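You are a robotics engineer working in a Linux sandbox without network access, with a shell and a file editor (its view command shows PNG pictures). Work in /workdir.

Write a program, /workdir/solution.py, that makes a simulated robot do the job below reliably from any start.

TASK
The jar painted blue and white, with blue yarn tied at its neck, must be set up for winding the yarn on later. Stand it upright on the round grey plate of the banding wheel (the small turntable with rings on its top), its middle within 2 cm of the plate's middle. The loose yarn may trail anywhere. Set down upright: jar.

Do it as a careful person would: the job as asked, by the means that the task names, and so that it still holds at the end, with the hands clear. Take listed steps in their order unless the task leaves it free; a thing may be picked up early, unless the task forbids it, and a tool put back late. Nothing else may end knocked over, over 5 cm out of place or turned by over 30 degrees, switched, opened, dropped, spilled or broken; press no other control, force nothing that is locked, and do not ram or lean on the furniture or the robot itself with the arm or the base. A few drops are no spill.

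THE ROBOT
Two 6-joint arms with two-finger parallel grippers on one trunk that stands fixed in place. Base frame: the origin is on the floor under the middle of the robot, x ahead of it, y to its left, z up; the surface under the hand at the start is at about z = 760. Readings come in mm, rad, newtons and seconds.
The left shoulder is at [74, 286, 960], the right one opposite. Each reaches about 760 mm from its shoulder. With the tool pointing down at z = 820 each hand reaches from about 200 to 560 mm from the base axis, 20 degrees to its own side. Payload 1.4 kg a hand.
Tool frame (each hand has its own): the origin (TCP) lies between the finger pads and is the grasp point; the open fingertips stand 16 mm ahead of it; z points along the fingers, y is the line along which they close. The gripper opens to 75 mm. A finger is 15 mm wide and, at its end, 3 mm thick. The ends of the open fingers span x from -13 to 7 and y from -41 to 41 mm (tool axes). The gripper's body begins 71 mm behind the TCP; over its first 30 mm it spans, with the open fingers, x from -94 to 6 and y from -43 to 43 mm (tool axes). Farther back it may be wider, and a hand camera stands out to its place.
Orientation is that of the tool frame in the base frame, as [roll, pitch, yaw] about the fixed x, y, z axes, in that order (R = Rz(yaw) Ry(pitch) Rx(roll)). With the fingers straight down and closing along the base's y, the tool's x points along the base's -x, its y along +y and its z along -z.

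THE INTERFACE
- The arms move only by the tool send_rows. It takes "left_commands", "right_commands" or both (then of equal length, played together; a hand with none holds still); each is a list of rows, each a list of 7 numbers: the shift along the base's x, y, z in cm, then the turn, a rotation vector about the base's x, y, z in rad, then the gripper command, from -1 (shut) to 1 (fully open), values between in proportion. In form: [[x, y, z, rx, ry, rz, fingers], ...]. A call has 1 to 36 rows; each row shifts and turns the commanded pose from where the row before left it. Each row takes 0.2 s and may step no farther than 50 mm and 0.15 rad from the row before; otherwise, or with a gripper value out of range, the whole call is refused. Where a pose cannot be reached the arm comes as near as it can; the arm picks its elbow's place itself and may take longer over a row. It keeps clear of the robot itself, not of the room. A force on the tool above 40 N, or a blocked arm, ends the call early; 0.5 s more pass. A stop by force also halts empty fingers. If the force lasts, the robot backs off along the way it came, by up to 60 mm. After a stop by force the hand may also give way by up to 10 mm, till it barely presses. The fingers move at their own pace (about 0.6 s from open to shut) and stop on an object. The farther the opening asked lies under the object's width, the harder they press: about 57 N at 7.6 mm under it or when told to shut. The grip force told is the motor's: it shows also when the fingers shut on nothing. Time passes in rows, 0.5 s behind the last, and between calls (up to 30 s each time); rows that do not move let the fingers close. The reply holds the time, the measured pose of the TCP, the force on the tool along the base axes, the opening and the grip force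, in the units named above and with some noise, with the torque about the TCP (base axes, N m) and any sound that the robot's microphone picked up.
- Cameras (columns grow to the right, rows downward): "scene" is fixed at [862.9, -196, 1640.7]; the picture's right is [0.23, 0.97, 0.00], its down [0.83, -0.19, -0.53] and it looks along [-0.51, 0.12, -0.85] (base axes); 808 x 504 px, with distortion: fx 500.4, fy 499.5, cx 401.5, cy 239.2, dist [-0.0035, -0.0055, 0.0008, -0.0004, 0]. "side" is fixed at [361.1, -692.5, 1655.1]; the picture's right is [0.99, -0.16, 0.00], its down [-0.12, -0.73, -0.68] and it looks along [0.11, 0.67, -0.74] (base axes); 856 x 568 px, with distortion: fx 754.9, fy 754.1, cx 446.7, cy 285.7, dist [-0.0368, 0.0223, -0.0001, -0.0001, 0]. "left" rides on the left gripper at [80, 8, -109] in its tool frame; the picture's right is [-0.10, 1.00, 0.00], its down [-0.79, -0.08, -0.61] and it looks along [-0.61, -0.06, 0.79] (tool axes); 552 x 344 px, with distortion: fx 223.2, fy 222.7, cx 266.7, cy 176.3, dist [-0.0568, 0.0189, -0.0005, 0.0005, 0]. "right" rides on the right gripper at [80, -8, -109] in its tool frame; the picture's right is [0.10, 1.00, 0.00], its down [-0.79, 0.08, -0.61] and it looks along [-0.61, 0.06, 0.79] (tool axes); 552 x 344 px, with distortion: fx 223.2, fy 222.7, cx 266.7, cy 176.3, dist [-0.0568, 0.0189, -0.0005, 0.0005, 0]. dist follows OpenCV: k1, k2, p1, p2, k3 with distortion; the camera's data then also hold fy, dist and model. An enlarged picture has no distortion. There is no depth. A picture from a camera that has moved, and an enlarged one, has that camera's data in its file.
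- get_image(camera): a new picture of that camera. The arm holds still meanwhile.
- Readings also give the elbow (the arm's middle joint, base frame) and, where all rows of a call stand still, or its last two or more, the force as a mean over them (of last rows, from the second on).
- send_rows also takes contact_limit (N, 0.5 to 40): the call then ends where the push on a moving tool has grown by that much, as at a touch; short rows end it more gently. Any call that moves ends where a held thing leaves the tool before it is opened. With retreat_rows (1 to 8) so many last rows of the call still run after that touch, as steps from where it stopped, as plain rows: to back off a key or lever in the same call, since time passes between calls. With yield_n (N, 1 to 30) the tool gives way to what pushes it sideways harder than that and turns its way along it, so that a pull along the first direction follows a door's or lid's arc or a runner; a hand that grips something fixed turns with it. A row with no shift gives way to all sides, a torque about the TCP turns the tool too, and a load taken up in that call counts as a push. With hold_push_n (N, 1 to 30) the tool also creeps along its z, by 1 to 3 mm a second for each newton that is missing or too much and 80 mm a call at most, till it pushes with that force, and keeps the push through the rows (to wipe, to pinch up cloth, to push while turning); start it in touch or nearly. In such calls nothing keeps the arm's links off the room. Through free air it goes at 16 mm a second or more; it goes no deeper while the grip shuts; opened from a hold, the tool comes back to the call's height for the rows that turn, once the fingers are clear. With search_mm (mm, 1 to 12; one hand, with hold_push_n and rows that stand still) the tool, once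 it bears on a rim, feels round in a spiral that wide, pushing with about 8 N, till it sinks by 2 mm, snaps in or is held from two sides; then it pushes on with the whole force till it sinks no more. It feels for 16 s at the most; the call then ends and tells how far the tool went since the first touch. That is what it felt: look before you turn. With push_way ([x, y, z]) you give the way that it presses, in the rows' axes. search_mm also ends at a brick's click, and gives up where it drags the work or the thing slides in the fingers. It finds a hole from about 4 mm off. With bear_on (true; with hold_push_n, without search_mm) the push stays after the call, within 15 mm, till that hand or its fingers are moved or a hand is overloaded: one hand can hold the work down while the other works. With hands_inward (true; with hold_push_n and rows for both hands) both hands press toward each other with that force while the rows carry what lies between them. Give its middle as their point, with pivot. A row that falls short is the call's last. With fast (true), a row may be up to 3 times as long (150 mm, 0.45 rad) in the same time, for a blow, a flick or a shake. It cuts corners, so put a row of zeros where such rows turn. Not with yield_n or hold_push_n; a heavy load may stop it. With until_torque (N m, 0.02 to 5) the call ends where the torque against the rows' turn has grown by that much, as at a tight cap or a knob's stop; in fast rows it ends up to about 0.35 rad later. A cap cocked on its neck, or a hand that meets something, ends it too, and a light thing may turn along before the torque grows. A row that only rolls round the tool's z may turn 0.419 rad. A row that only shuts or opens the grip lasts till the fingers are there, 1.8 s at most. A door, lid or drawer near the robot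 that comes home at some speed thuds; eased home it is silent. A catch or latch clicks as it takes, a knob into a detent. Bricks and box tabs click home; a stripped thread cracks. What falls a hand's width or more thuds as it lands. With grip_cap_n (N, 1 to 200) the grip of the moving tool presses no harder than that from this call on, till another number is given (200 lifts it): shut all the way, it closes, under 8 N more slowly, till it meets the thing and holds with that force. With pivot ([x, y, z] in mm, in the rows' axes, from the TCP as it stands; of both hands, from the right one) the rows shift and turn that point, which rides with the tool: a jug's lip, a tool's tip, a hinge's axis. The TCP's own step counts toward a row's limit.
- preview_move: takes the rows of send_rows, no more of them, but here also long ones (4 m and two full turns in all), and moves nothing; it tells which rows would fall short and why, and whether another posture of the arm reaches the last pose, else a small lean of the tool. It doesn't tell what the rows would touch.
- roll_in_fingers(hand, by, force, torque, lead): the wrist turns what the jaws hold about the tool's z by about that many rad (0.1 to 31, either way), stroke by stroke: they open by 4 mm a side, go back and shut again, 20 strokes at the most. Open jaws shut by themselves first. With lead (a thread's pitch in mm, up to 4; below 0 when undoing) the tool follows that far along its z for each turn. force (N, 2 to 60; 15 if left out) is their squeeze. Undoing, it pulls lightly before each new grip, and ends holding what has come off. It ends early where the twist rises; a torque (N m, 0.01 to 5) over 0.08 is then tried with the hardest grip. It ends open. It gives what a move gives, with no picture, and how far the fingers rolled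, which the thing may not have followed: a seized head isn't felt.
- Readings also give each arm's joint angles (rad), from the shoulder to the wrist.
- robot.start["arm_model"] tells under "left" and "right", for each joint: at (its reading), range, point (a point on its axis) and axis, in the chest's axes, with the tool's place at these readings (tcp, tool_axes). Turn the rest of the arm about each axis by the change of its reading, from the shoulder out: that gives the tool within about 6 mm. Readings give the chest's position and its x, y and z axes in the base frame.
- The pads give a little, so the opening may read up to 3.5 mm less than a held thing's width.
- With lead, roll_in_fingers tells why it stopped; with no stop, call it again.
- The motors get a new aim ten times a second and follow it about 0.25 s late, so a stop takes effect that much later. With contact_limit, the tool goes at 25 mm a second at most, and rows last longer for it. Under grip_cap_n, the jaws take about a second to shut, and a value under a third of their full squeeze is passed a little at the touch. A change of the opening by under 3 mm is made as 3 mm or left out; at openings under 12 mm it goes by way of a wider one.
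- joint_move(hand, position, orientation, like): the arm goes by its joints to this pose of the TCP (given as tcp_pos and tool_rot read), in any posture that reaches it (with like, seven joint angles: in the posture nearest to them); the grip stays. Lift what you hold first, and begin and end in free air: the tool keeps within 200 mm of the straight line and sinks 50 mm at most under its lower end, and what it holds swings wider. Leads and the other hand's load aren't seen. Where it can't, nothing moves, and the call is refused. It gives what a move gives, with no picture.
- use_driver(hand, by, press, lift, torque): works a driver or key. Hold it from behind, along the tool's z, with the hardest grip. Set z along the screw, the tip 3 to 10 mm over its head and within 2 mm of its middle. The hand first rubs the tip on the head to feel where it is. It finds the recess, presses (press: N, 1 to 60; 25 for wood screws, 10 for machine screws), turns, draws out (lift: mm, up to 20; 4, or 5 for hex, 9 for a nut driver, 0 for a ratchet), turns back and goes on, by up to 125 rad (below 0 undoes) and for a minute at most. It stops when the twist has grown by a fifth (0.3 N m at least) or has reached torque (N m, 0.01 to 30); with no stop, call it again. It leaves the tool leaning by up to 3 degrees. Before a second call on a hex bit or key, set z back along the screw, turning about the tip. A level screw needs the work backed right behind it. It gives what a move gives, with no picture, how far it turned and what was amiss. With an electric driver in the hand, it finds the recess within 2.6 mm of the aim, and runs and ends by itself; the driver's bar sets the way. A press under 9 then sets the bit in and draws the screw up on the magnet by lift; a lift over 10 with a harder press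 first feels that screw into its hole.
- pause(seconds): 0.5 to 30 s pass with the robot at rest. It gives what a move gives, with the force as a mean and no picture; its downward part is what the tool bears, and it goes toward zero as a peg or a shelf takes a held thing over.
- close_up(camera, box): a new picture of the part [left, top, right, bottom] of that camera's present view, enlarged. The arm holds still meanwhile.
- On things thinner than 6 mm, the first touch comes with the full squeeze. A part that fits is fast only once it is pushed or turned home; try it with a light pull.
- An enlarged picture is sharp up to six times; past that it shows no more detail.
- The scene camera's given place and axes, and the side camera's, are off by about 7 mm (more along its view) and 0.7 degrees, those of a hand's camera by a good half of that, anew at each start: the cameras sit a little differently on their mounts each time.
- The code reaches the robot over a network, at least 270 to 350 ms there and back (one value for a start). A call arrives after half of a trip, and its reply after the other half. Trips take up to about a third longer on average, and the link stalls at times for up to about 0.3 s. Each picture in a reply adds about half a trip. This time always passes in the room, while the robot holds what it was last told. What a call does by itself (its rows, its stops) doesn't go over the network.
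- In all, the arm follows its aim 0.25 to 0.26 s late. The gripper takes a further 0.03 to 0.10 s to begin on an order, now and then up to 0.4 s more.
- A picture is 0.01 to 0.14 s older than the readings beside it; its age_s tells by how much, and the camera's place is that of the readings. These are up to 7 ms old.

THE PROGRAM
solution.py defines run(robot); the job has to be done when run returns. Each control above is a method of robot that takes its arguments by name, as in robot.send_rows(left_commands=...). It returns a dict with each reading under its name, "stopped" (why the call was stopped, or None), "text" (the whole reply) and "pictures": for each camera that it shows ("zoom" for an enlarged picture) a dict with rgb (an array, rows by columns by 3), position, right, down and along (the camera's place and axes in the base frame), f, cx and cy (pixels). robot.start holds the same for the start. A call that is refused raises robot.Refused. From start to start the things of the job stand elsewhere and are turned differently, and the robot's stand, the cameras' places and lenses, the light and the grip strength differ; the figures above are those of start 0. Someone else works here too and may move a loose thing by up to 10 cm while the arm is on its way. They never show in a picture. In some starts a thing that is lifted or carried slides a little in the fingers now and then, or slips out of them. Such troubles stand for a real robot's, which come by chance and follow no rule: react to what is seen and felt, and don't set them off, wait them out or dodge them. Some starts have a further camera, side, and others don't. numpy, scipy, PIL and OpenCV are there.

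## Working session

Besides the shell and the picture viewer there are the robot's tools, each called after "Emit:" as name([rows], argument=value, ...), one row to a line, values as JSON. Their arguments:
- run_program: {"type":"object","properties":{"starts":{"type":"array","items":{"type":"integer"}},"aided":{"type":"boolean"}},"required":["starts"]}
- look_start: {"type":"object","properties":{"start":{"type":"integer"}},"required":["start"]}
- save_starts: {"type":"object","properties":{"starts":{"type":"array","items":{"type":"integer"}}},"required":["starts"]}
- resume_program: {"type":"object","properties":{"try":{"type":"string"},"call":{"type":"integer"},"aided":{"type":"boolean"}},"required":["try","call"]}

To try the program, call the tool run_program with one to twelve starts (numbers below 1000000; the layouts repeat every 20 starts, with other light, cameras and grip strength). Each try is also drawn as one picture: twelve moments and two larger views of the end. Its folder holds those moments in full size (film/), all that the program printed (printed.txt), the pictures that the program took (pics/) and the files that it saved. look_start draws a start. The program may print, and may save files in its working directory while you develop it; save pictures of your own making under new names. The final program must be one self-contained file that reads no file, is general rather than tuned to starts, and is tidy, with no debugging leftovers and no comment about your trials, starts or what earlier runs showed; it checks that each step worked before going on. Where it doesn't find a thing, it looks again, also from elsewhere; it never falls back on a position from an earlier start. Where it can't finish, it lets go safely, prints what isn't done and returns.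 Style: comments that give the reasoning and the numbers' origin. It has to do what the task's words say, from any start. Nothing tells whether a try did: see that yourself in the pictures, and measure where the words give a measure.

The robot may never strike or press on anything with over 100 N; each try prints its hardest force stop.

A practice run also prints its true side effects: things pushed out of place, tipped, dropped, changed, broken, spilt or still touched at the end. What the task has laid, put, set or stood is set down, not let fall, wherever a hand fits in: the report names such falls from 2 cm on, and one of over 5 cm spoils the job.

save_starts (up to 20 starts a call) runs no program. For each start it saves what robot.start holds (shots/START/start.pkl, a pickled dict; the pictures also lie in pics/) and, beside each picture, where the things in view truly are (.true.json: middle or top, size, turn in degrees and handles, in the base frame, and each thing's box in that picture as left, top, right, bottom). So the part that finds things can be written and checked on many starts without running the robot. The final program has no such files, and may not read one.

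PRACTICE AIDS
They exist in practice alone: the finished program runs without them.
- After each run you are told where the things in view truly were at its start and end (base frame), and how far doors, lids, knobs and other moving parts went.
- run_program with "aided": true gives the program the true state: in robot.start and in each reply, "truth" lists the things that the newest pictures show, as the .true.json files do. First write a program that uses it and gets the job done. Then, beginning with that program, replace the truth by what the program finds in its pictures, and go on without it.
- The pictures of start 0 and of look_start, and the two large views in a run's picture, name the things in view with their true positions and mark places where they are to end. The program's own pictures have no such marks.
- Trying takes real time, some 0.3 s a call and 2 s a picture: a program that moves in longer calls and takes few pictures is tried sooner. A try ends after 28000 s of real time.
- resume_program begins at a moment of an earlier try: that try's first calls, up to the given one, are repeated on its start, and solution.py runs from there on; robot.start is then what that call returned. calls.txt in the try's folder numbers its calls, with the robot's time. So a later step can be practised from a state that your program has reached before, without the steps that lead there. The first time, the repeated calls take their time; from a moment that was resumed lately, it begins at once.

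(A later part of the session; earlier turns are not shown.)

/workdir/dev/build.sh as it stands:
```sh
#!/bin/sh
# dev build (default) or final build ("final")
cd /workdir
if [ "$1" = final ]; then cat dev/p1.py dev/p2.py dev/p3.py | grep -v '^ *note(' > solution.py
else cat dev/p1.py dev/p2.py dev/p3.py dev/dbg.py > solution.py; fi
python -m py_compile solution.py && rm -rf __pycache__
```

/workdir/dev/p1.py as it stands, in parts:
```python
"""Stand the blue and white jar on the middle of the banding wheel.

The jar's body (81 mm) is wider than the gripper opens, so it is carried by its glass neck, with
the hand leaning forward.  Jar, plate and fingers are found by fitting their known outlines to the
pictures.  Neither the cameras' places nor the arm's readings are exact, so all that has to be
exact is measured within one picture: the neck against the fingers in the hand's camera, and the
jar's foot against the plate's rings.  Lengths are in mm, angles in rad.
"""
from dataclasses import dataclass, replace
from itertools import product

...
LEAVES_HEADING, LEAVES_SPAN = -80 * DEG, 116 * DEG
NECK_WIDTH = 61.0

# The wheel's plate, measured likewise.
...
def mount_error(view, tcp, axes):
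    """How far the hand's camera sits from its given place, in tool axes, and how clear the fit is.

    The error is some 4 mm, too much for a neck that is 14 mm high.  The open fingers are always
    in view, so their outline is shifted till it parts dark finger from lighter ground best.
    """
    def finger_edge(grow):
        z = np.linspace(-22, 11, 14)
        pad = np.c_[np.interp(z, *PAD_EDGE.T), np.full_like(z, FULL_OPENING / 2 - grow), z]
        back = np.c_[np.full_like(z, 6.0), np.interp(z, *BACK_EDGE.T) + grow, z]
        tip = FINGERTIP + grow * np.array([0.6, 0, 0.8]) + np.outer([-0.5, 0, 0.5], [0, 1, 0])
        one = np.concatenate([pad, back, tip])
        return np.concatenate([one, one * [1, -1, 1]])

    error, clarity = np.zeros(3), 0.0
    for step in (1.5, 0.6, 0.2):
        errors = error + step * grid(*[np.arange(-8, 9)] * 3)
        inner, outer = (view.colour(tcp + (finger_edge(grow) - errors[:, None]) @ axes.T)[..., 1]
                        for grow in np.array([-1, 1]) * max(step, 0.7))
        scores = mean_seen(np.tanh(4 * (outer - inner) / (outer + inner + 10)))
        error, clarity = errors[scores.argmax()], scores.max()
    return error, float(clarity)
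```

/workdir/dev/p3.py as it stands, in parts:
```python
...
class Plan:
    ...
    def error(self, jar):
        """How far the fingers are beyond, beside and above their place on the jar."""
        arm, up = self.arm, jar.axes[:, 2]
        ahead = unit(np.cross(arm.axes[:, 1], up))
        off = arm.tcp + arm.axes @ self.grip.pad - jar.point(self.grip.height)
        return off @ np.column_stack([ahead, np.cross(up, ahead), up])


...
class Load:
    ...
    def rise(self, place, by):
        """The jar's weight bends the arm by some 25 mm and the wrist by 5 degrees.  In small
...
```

```bash
cd /workdir; sed -n 1,420p dev/p3.py
```

```text
# ---------------------------------------------------------------- where to take the jar

@dataclass
class Grip:
    pad: tuple                        # the point between the pads (tool axes) that goes ...
    height: float                     # ... on the jar's axis at this height
    sink: float                       # the last part of the way, which is straight down
    widths: tuple                     # what the shut fingers should read


# The shoulder's upright sides are the only sure hold: the pads reach 15 mm down past its corner.
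# It is 73 mm wide across the flats and too wide across the corners.  Across the flat that the yarn
# hangs down, yarn and shoulder jam even in the open fingers.  So the fingers point along its x.
SHOULDER_GRIP = Grip((-5, 0, -5), 105.0, 39.0, (70.0, 74.7))
# The neck can be taken from any side, but is short and tapers, so any slide ends in a fall.  It
# serves to turn or shift the jar just clear of what it stands on.
NECK_GRIP = Grip((6, 0, 7), 130.0, 0.0, (59.0, 70.0))

# A flatter hand reaches farther, but brings its camera, which hangs under it, nearer the wheel.
# Each lean comes with what it costs in the choice of a plan.
LEANS = [(lean * DEG, (lean - 55) ** 2 / 40 * DEG) for lean in range(55, 86, 5)]
CAMERA = np.array([80.0, 0.0, -109.0])   # in tool axes, given with the robot
# Reach to spare, and what it costs to do with so little: near full stretch the arm sways.
SPARES = ((50.0, 0.0), (35.0, 8 * DEG), (20.0, 30 * DEG), (8.0, 60 * DEG))

CLEARANCE = 28.0                      # under the carried jar: the readings' heights err by 15 mm
BESIDE = 165.0                        # from the plate's middle, 30 mm clear of the jar's corners
CENTRED = 13.0                        # the task's 20 mm, less what a picture may be off
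UPRIGHT = 8 * DEG                     # yarn under the foot gives 3 degrees, a steep view may add 4


@dataclass
class Plan:
    arm: Arm
    grip: Grip
    toward: float
    lean: float
    turn_to: tuple = None             # place and heading to put the jar down in, if not the plate

    def pose(self, jar, short=0.0, above=0.0):
        up = jar.axes[:, 2]
        axes = tool_axes(self.toward, self.lean, up)
        aim = jar.point(self.grip.height + above) - short * np.cross(axes[:, 1], up)
        return aim - axes @ self.grip.pad, axes

    def works(self, jar, plate, spare, foot, swing=0.0):
        """Whether the hand can hold the jar with its foot there, and keep its camera off the
        wheel; `swing` is its heading against the line from its shoulder."""
        there = replace(self, toward=self.arm.toward(foot) + swing)
        tcp, axes = there.pose(Pose(foot, jar.axes))
        camera = tcp + axes @ CAMERA
        over_plate = (camera - foot) @ jar.axes[:, 2] + foot[2] - plate.at[2]
        return ((over_plate > 35 or flat_distance(camera, plate.at) > PLATE_RADIUS + 45)
                and self.arm.reaches(tcp, axes, spare))

    def error(self, jar):
        """How far the fingers are beyond, beside and above their place on the jar."""
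        arm, up = self.arm, jar.axes[:, 2]
        ahead = unit(np.cross(arm.axes[:, 1], up))
        off = arm.tcp + arm.axes @ self.grip.pad - jar.point(self.grip.height)
        return off @ np.column_stack([ahead, np.cross(up, ahead), up])


def askew(jar, toward):
    """The turn from a heading to the jar's x axis, either way along it."""
    return (heading(jar.axes[:, 0]) - toward + np.pi / 2) % np.pi - np.pi / 2


def on_plate(jar):
    return jar.at[2] > TABLE_Z + PLATE_HEIGHT / 2


def beside(middle, place, distance=BESIDE):
    """The spot beside the wheel on the side of a place."""
    return np.r_[middle[:2], place[2]] + distance * level(heading(place - middle))


def plan_lift(arms, jar, plate, grip):
    """The easiest way to take the jar to the plate with this grip, if there is any."""
    options = []
    for arm, slant, (lean, flat), (spare, tight) in product(
            arms, (0, 6 * DEG, 12 * DEG), LEANS, SPARES):
        off = askew(jar, arm.toward(jar.at)) * (grip is SHOULDER_GRIP)
        swing = off - np.clip(off, -slant, slant)
        if abs(swing) < 45 * DEG:
            options.append((flat + tight + slant + abs(swing) / 4, arm, lean, swing, spare))
    way = [plate.at + CLEARANCE * UP]
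    if not on_plate(jar):
        way += [beside(plate.at, jar.at) + (CLEARANCE + rise) * UP for rise in (0, PLATE_HEIGHT)]
    for _, arm, lean, swing, spare in sorted(options, key=lambda option: option[0]):
        plan = Plan(arm, grip, arm.toward(jar.at) + swing, lean)
        if (plan.works(jar, plate, spare, jar.at, swing)
                and all(plan.works(jar, plate, spare, foot) for foot in way)):
            return plan
    return None


def plan_turn(arms, jar, plate):
    """The easiest way to turn the jar by its neck, so that the shoulder can be taken next.  The
    hand takes it swung to one side and puts it down swung to the other, nearer by if need be."""
    options = []
    for arm, pull, most, (lean, flat), (spare, tight) in product(
            arms, (0, 50, 100), np.array([[30, 40], [15, 40], [0, 40]]) * DEG, LEANS, SPARES):
        place = jar.at - pull * level(arm.toward(jar.at))
        place = beside(plate.at, place, max(BESIDE, flat_distance(place, plate.at)))
        off = askew(jar, arm.toward(jar.at))
        first = np.clip(off / 2, -most[0], most[0])
        last = np.clip(first - off, -most[1], most[1])
        # A far jar is best brought nearer in any case.
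        far = max(flat_distance(place, arm.base) - 600, 0) / 300
        cost = flat + tight + abs(off - first + last) / 2 + pull / 1000 + far
        options.append((cost, arm, lean, spare, first, place, last))
    for _, arm, lean, spare, first, place, last in sorted(options, key=lambda option: option[0]):
        plan = Plan(arm, NECK_GRIP, arm.toward(jar.at) + first, lean,
                    (place, arm.toward(place) + last))
        if (plan.works(jar, plate, spare, jar.at, first)
                and plan.works(jar, plate, spare, place, last)):
            return plan
    return None


def choose_plan(arms, jar, plate):
    plan = plan_lift(arms, jar, plate, SHOULDER_GRIP)
    if plan is None and not on_plate(jar):
        plan = plan_turn(arms, jar, plate)
    plan = plan or plan_lift(arms, jar, plate, NECK_GRIP)
    if plan is None:
        raise Setback("the jar or the plate is out of reach")
    return plan


# ---------------------------------------------------------------- taking and carrying

# Stations of the approach, as (short of the jar, above its neck).  Each joint trails its command
# by up to 10 mm's worth in the way it last went, so every step advances: no joint turns back,
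# and small corrections are then followed exactly.
APPROACH = ((90, 25), (45, 16), (18, 7), (3, 2))
SLID = 9.0                            # after a longer slide the pads hold only the corner


class Hand(Arm):
    def __init__(self, robot, name):
        super().__init__(robot, name)
        self.camera = HandCamera(self)
        self.out = False              # whether it has gone out over the table

    def park(self):
        """Out of the other arm's way and of the cameras' sight, as high as at the start.  The way
        there begins upward: drawn straight back, the hand would first dip onto the jar."""
        side = np.sign(self.base[1])
        if side * self.tcp[1] > 400 and self.tcp[0] < 320:
            return
        if self.tcp[2] < 1020:
            self.move(self.tcp + 30 * UP, pace=15)
            self.move(self.tcp + 30 * UP - 90 * level(self.toward(self.tcp)))
        self.move(np.array([250.0, side * 470, 1020]), tool_axes(side * 0.3, 0.0))
        self.out = False

    def look_at(self, place):
        """Go above and before a place, from where the hand's camera sees a whole jar there."""
        toward = self.toward(place)
        axes = tool_axes(toward, 35 * DEG)
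        for back in range(150, 500, 20):
            tcp = place + 240 * UP - back * level(toward)
            if self.reaches(tcp, axes, 35):
                break
        self.out = True
        self.move(tcp, axes)

    def sight(self, expected):
        """Go and see the jar with the hand's own camera."""
        self.look_at(expected.at)
        jar = self.camera.search(JAR, self.camera.whole(), around(expected.at, 50))
        jar = jar.support > SURE / 2 and self.camera.track(jar)
        note('far', jar, self.camera.mount, self.camera.clarity)
        # Cameras and readings disagree by up to 25 mm.
        if not jar or flat_distance(jar.at, expected.at) > 40:
            raise Setback("the jar is no longer where it was seen")
        return jar

    def approach(self, plan, jar):
        """Bring the open fingers to the jar, looking again at each station."""
        for short, above in APPROACH:
            self.move(*plan.pose(jar, short, plan.grip.sink + above), pace=30 if short > 50 else 8)
            jar = self.camera.track(jar)
            if not jar:
                raise Setback("the hand's camera lost sight of the jar")
            note('approach', short, plan.error(jar), 'yaw %.0f' % (askew(jar, plan.toward) / DEG))
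        return jar


class Load:
    """The jar between the fingers of a hand, placed by the arm's readings."""

    def __init__(self, plan, jar):
        self.plan, self.hand = plan, plan.arm
        self.table = jar.at[2] - on_plate(jar) * PLATE_HEIGHT
        self.upright = self.hand.axes
        self.in_hand = self.from_hand(jar)
        self.standing = True

    def from_hand(self, jar):
        hand = self.hand
        return Pose((jar.at - hand.tcp) @ hand.axes, hand.axes.T @ jar.axes)

    @property
    def jar(self):
        hand = self.hand
        return Pose(hand.tcp + hand.axes @ self.in_hand.at, hand.axes @ self.in_hand.axes)

    @property
    def height(self):
        return self.jar.at[2] - self.table

    @property
    def held(self):
        return self.hand.grip < 0 and self.hand.width > NECK_GRIP.widths[0] - 4

    def look(self):
        """See where the jar now sits in the fingers, and tell whether it is there at all."""
        jar = self.hand.camera.track(self.jar)
        note('look', jar and self.plan.error(jar), self.hand.width)
        if jar:
            self.in_hand = self.from_hand(jar)
        return bool(jar)

    def check(self):
        self.look()
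        if self.plan.error(self.jar)[2] > SLID or self.hand.width < self.plan.grip.widths[0]:
            raise Setback("the jar has slid in the fingers")

    def take(self):
        hand, plan, jar = self.hand, self.plan, self.jar
        for _ in range(8):
            above = plan.error(jar)[2]
            if above < 2.5:
                break
            hand.move(*plan.pose(jar, above=max(above - 8, 0)), pace=5)
            note('sink', plan.error(jar), hand.width)
        self.in_hand = self.from_hand(jar)
        beyond, aside, above = plan.error(jar)
        if abs(beyond) > 8 or abs(aside) > 4 or above > 4:
            raise Setback("the fingers did not get to their place on the jar")
        hand.set_grip(-1.0)
        self.upright = hand.axes
        self.look()
        if not plan.grip.widths[0] < hand.width < plan.grip.widths[1]:
            raise Setback("the fingers did not get a good grip on the jar")

    def straighten(self, up):
        """Let the next move undo the tilt that a fixed camera sees and the readings miss."""
        self.upright = turn(np.cross(up, UP)) @ self.hand.axes

    def move(self, place, height, toward=None, pace=20.0):
        """Take the upright jar's foot to a place and a height above the table."""
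        if toward is not None:
            self.upright = turn((toward - heading(self.upright[:, 2])) * UP) @ self.upright
        foot = np.r_[place[:2], self.table + height]
        self.hand.move(foot - self.upright @ self.in_hand.at, self.upright, pace)
        note('carry', self.jar.at - foot, self.height, self.hand.width)
        if self.hand.grip < 0 and not self.held:
            raise Setback("the jar slipped out of the fingers")

    def rise(self, place, by):
        """The jar's weight bends the arm by some 25 mm and the wrist by 5 degrees.  In small
        steps that is made good before it drags the jar about."""
        goal, self.standing = self.height + by, False
        for _ in range(12):
            self.move(place, self.height + 12, pace=8)
            if self.height > goal:
                return
        raise Setback("the hand did not come up")

    def set_down(self, place, floor):
        """Lower the jar till the hand stops following: the force reading, with its friction, is
        too rough to feel a jar of 3 N land."""
        if self.height > floor + CLEARANCE + 10:
            self.move(place, floor + CLEARANCE)
        heights = [self.height]
        for _ in range(24):
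            self.move(place, self.height - 6, pace=4)
            heights.append(self.height)
            # The first three steps only take up the joints' friction.  A halt that comes too high
            # up may be friction as well, and has to last longer to count.
            steps = 3 if self.height < floor + 18 else 7
            if len(heights) > steps + 3 and heights[-steps - 1] - heights[-1] < 2.5:
                self.standing = True
                # Take the push back, or the opened hand would drop onto the shoulder.
                self.hand.send([[0, 0, 5, 0, 0, 0]] * (steps - 1))
                return
        raise Setback("the jar did not come to rest")

    def release(self):
        """Open and rise.  The fingers have only 1 mm to spare on each side, so look whether the
        jar has stayed behind."""
        self.hand.set_grip(1.0)
        place, floor = self.jar.at, self.height
        for _ in range(3):
            self.rise(place, 40)
            if not self.look() or self.plan.error(self.jar)[2] > 25:
                return
            self.set_down(place, floor)
        raise Stuck("the jar is jammed in the open fingers")


# ---------------------------------------------------------------- the job

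ATTEMPTS = 12
LOOKOUTS = grid([500, 720], [-200, 200, 0], [TABLE_Z])   # 250 mm round these is all in reach


def sided(jar, sights):
    """The jar with its x axis through the yarn's flat, by all that these pictures show."""
    vote = sum(JAR.leaves(sight.view, sight.jar)
               * np.cos(2 * askew(sight.jar, heading(jar.axes[:, 0])))
               for sight in sights if sight.jar.support > SURE)
    note('sided', vote)
    return jar if vote > 0 else replace(jar, axes=jar.axes @ turn(np.pi / 2 * UP))


class Job:
    def __init__(self, robot):
        self.hands = [Hand(robot, name) for name in ("left", "right")]
        self.cameras = [FixedCamera(robot, name) for name in ("scene", "side")
                        if name in robot.start["pictures"]]
        self.sights = []              # since the jar was last touched
        self.load = None
        self.middle = None            # of the plate, in the working arm's readings
        self.set_down = False         # whether the jar was last stood on the plate, not let fall

    def looks(self):
        """Sights from the fixed cameras, again with the arms out of their way, and then from a
        hand over one part of the table after another."""
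        yield [camera.survey() for camera in self.cameras]
        for hand in self.hands:
            hand.park()
        yield [camera.survey() for camera in self.cameras]
        for place in LOOKOUTS:
            hand = min(self.hands, key=lambda hand: flat_distance(hand.base, place))
            hand.look_at(place)
            sight = hand.camera.survey(place)
            hand.park()
            yield [sight]

    def find(self):
        """The jar and the plate, if possible as one and the same camera sees them."""
        self.sights = []
        for sights in self.looks():
            note('survey', *[pose for sight in sights for pose in (sight.jar, sight.plate)])
            self.sights += sights
            best = max(sights, key=lambda sight: sight.support)
            if best.support > SURE:
                return sided(best.jar, self.sights), best.plate
        jar = surest(sight.jar for sight in self.sights)
        plate = surest(sight.plate for sight in self.sights)
        if jar.support < SURE:
            raise Stuck("no camera shows the jar standing upright")
        if plate.support < SURE:
            raise Stuck("no camera shows the wheel's plate")
        return sided(jar, self.sights), plate

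    def aim(self):
        """Place the plate anew, by the way to it from the held jar that the cameras see, and tell
        how long that way is."""
        load, ways, ups = self.load, [], []
        foot = load.jar.at
        for camera in self.cameras:
            if camera.look():
                plate = camera.plate.at
                jar = camera.jar_near(np.r_[foot[:2], plate[2] - PLATE_HEIGHT + load.height], 40)
                note('way', camera.name, jar, plate - jar.at)
                if jar.support > SURE:
                    ways.append(plate - jar.at)
                    ups.append(jar.axes[:, 2])
        if ways:
            self.middle = foot + np.mean(ways, 0)
            if not load.standing:
                load.straighten(np.mean(ups, 0))
        return flat_distance(foot, self.middle)

    def lift(self):
        """Take the jar just off the table, and a little away from the wheel."""
        load = self.load
        away = level(heading(load.jar.at - self.middle))
        load.rise(load.jar.at + 6 * away * (load.height < PLATE_HEIGHT / 2), 10)
        load.check()

    def bring_beside(self):
        """Carry the glass low over the table, and raise it only beside the wheel."""
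        load = self.load
        load.move(load.jar.at, CLEARANCE)
        for _ in range(3):
            spot = beside(self.middle, load.jar.at)
            load.move(spot, CLEARANCE, load.hand.toward(spot))
            if abs(self.aim() - BESIDE) < 25:
                break
        load.check()
        spot = load.jar.at
        for _ in range(3):
            load.move(spot, PLATE_HEIGHT + CLEARANCE + 5)
            load.check()
            if load.height > PLATE_HEIGHT + CLEARANCE - 5:
                return
        raise Setback("the jar could not be lifted above the plate")

    def stand_on_plate(self):
        load = self.load
        for _ in range(4):
            load.move(self.middle, PLATE_HEIGHT + CLEARANCE, load.hand.toward(self.middle), pace=25)
            load.look()
            if self.aim() > 15:       # less than that is made good while lowering
                continue
            load.set_down(self.middle, PLATE_HEIGHT)
            if load.height < PLATE_HEIGHT / 2:
                raise Setback("the plate was no longer under the jar")
            if self.aim() < CENTRED:
                self.set_down = True
                return
```

```bash
cd /workdir; sed -n '421,$p' dev/p3.py
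```

```text
            self.lift()
        raise Setback("the jar could not be brought over the plate's middle")

    def carry(self):
        """Take the jar to where its plan says."""
        load = self.load
        load.take()
        self.set_down = False
        from_table = load.height < PLATE_HEIGHT / 2
        self.aim()
        self.lift()
        if load.plan.turn_to:
            place, toward = load.plan.turn_to
            load.move(place, CLEARANCE * 0.7, toward, pace=15)
            load.set_down(place, 0.0)
            return
        if from_table:
            self.bring_beside()
        self.stand_on_plate()

    def move_jar(self, jar, plate):
        hand = choose_plan(self.hands, jar, plate).arm
        self.hands[hand is self.hands[0]].park()
        seen = hand.sight(jar)
        seen = sided(seen, [*self.sights, Sight(hand.camera.close, seen, UNSEEN)])
        self.middle = plate.at + seen.at - jar.at
        plan = choose_plan([hand], seen, replace(plate, at=self.middle))
        note('plan', hand.name, plan.grip.height, plan.lean / DEG, (plan.toward - hand.toward(seen.at)) / DEG, plan.turn_to and (plan.turn_to[0] - seen.at, (plan.turn_to[1] - plan.toward) / DEG))
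        self.load = Load(plan, hand.approach(plan, seen))
        self.carry()

    def put_down(self):
        """After a setback, stand the jar on what is under it, but not on the plate's rim."""
        load = self.load
        place, floor = load.jar.at, 0.0
        distance = flat_distance(place, self.middle)
        if distance < PLATE_RADIUS / 2:
            floor = PLATE_HEIGHT
        elif distance < BESIDE - 25 and load.height > PLATE_HEIGHT / 2:
            place = beside(self.middle, place)
            load.move(place, load.height)
        load.set_down(place, floor)

    def let_go(self):
        """Leave the jar standing free and take the hands away, whatever went before."""
        for _ in range(3):
            try:
                if self.load:
                    self.load.hand.send([np.zeros(6)] * 2)    # lets the fingers come to rest
                    if self.load.held and not self.load.standing:
                        self.put_down()
                    self.load.release()
                    self.load = None
                for hand in self.hands:
                    if hand.out:
                        hand.park()
                return
            except Setback as setback:
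                print(f"Setback while letting go: {setback}.")
        raise Stuck("the hand could not be taken clear of the jar")

    def run(self):
        """Work till a fresh look shows the job done, and tell how far off the middle the jar is."""
        for attempts_left in range(ATTEMPTS, -1, -1):
            try:
                jar, plate = self.find()
                off = flat_distance(jar.point(JAR_TOP / 2), plate.at)
                if self.set_down and off < CENTRED and jar.tilt < UPRIGHT:
                    return off
                if attempts_left:
                    self.move_jar(jar, plate)
            except Setback as setback:
                print(f"Setback: {setback}.")
            self.let_go()
        raise Stuck(f"{ATTEMPTS} attempts did not get it there")


def run(robot):
    try:
        print(f"Done: the jar stands {Job(robot).run():.0f} mm from the plate's middle.")
    except Stuck as reason:
        print(f"Not done: the jar is not set up on the plate's middle, since {reason}.")
```

```bash
cd /workdir; cp dev/p1.py dev/p1_024.py; cp dev/p3.py dev/p3_024.py
python - <<'E'
import re
p=open('dev/p1.py').read()
old=p[:p.index('from dataclasses')]
new='''"""Stand the blue and white jar on the middle of the banding wheel.

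The jar's body (81 mm) is wider than the gripper opens, so it is carried by its square shoulder
(73 mm), with the hand leaning forward.  Where no arm can face the shoulder's free flats, the jar
is first turned by its neck.  Jar, plate and fingers are found by fitting their known outlines to
the pictures.  Neither the cameras' places nor the arm's readings are exact, so all that has to be
exact is measured within one picture: the jar against the fingers in the hand's camera, and the
jar's foot against the plate's rings.  Lengths are in mm, angles in rad.
"""
'''
p=p.replace(old,new)
p=p.replace('NECK_WIDTH = 61.0\n','')
p=p.replace('''    The error is some 4 mm, too much for a neck that is 14 mm high.  The open fingers are always
    in view, so their outline is shifted till it parts dark finger from lighter ground best.
''','''    The error is some 4 mm, too much for fingers with 1 mm to spare on each side.  They are always
    in view, so their outline is shifted till it parts dark finger from lighter ground best.
''')
open('dev/p1.py','w').write(p)
p=open('dev/p3.py').read()
p=p.replace('''# The shoulder's upright sides are the only sure hold: the pads reach 15 mm down past its corner.
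# It is 73 mm wide across the flats and too wide across the corners.  Across the flat that the yarn
# hangs down, yarn and shoulder jam even in the open fingers.  So the fingers point along its x.
''','''# The shoulder's upright sides are the only sure hold: the pads go some 25 mm down past its corner,
# which leaves room for a slide.  It is 73 mm wide across the flats and too wide across the corners.
# Across the flat that the yarn hangs down, yarn and shoulder jam even in the open fingers.  So the
# fingers point along the jar's x axis.
''')
p=p.replace("SLID = 9.0                            # after a longer slide the pads hold only the corner",
            "SLID = 9.0                            # of the pads' 25 mm; one more such slide is still held")
p=p.replace('''        for _ in range(8):
            above = plan.error(jar)[2]''','''        for _ in range(11):
            above = plan.error(jar)[2]''')
p=p.replace("self.rise(place, 40)","self.rise(place, 45)")
open('dev/p3.py','w').write(p)
E
dev/build.sh final; awk 'length>100{print FILENAME": "FNR": "length}' solution.py; python -m pyflakes solution.py 2>&1 | head; python - <<'E'
import ast,re,collections
s=open('/workdir/solution.py').read()
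t=ast.parse(s)
names=[]
for n in ast.walk(t):
    if isinstance(n,(ast.FunctionDef,ast.ClassDef)): names.append(n.name)
for n in t.body:
    if isinstance(n,ast.Assign):
        for x in ast.walk(n.targets[0]):
            if isinstance(x,ast.Name): names.append(x.id)
    if isinstance(n,(ast.Import,ast.ImportFrom)):
        names+= [a.asname or a.name for a in n.names]
for n in set(names):
    if len(re.findall(r'\b'+n+r'\b',s))<2: print('unused',n)
print(len(s.splitlines()))
E
grep -n "note\|dbg\|open(" solution.py; cat dev/dbg.py; ls runs | tail -3; ls runs/024 runs/024/* | head -40
```

```text
python3.13: No module named pyflakes
1168


# ---- development only
import pickle
np.set_printoptions(precision=1, suppress=True, linewidth=200)
LOG, STATE = [], {}
def note(*items):
    out = []
    for x in items:
        if isinstance(x, Pose): out.append('<%s t%s s%.2f>' % (x.at, x.axes[:2, 2] / DEG, x.support))
        elif isinstance(x, float): out.append('%.1f' % x)
        else: out.append(str(x))
    print('%5.1f' % STATE.get('t', 0), *out, STATE.pop('T', ''))
_track = HandCamera.track
_enl = HandCamera.enlarged
def enl(self, pts):
    STATE['v'] = _enl(self, pts); return STATE['v']
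def track(self, jar):
    fit = _track(self, jar); v = STATE['v']
    f = fit or Pose(jar.at, jar.axes)
    if v is not None: LOG.append((v.picture, v.eye, jar.at, jar.axes, f.at, f.axes, f.support, self.arm.tcp, self.arm.axes))
    return fit
HandCamera.track, HandCamera.enlarged = track, enl
class Spy:
    def __init__(self, robot): self._r = robot
    def __getattr__(self, k):
        f = getattr(self._r, k)
        if not callable(f) or isinstance(f, type): return f
        def g(**kw):
            rep = f(**kw); STATE['t'] = rep.get('time', STATE.get('t', 0))
            if 'sound' in rep.get('text', '').lower() or 'short' in rep.get('text', '').lower(): print('   TEXT', [l for l in rep['text'].split('\n') if 'sound' in l.lower() or 'short' in l.lower()])
            for t in rep.get('truth', []):
                if t['name'] == 'leaf-patterned jar': STATE['T'] = 'T%s %s %s' % (t['centre'][:2], t['foot_top_z'][0], t['tilt'])
            return rep
        return g
_run = run
def run(robot):
    import io, contextlib, traceback
    buf = io.StringIO()
    with contextlib.redirect_stdout(buf):
        try: _run(Spy(robot))
        except Exception: traceback.print_exc(file=buf)
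    open('trace.txt', 'w').write(buf.getvalue())
    pickle.dump(LOG, open('log.pkl', 'wb'))
    print('\n'.join(l[:150] for l in buf.getvalue().split('\n') if l and not l[:5].strip().replace('.', '').isdigit()))
024_start34
024_start45
024_start6ls: cannot access 'runs/024': No such file or directory
ls: cannot access 'runs/024/*': No such file or directory
```

```bash
cd /workdir; sed -i "s|^SLID = 9.0 .*|SLID = 9.0                            # a third of the pads' hold on the shoulder|" dev/p3.py; dev/build.sh final; grep -n "^SLID" solution.py; md5sum solution.py
```

```text
815:SLID = 9.0                            # a third of the pads' hold on the shoulder
5f8b769a9d35c8e8634cc2043cc9dfb2  solution.py
```

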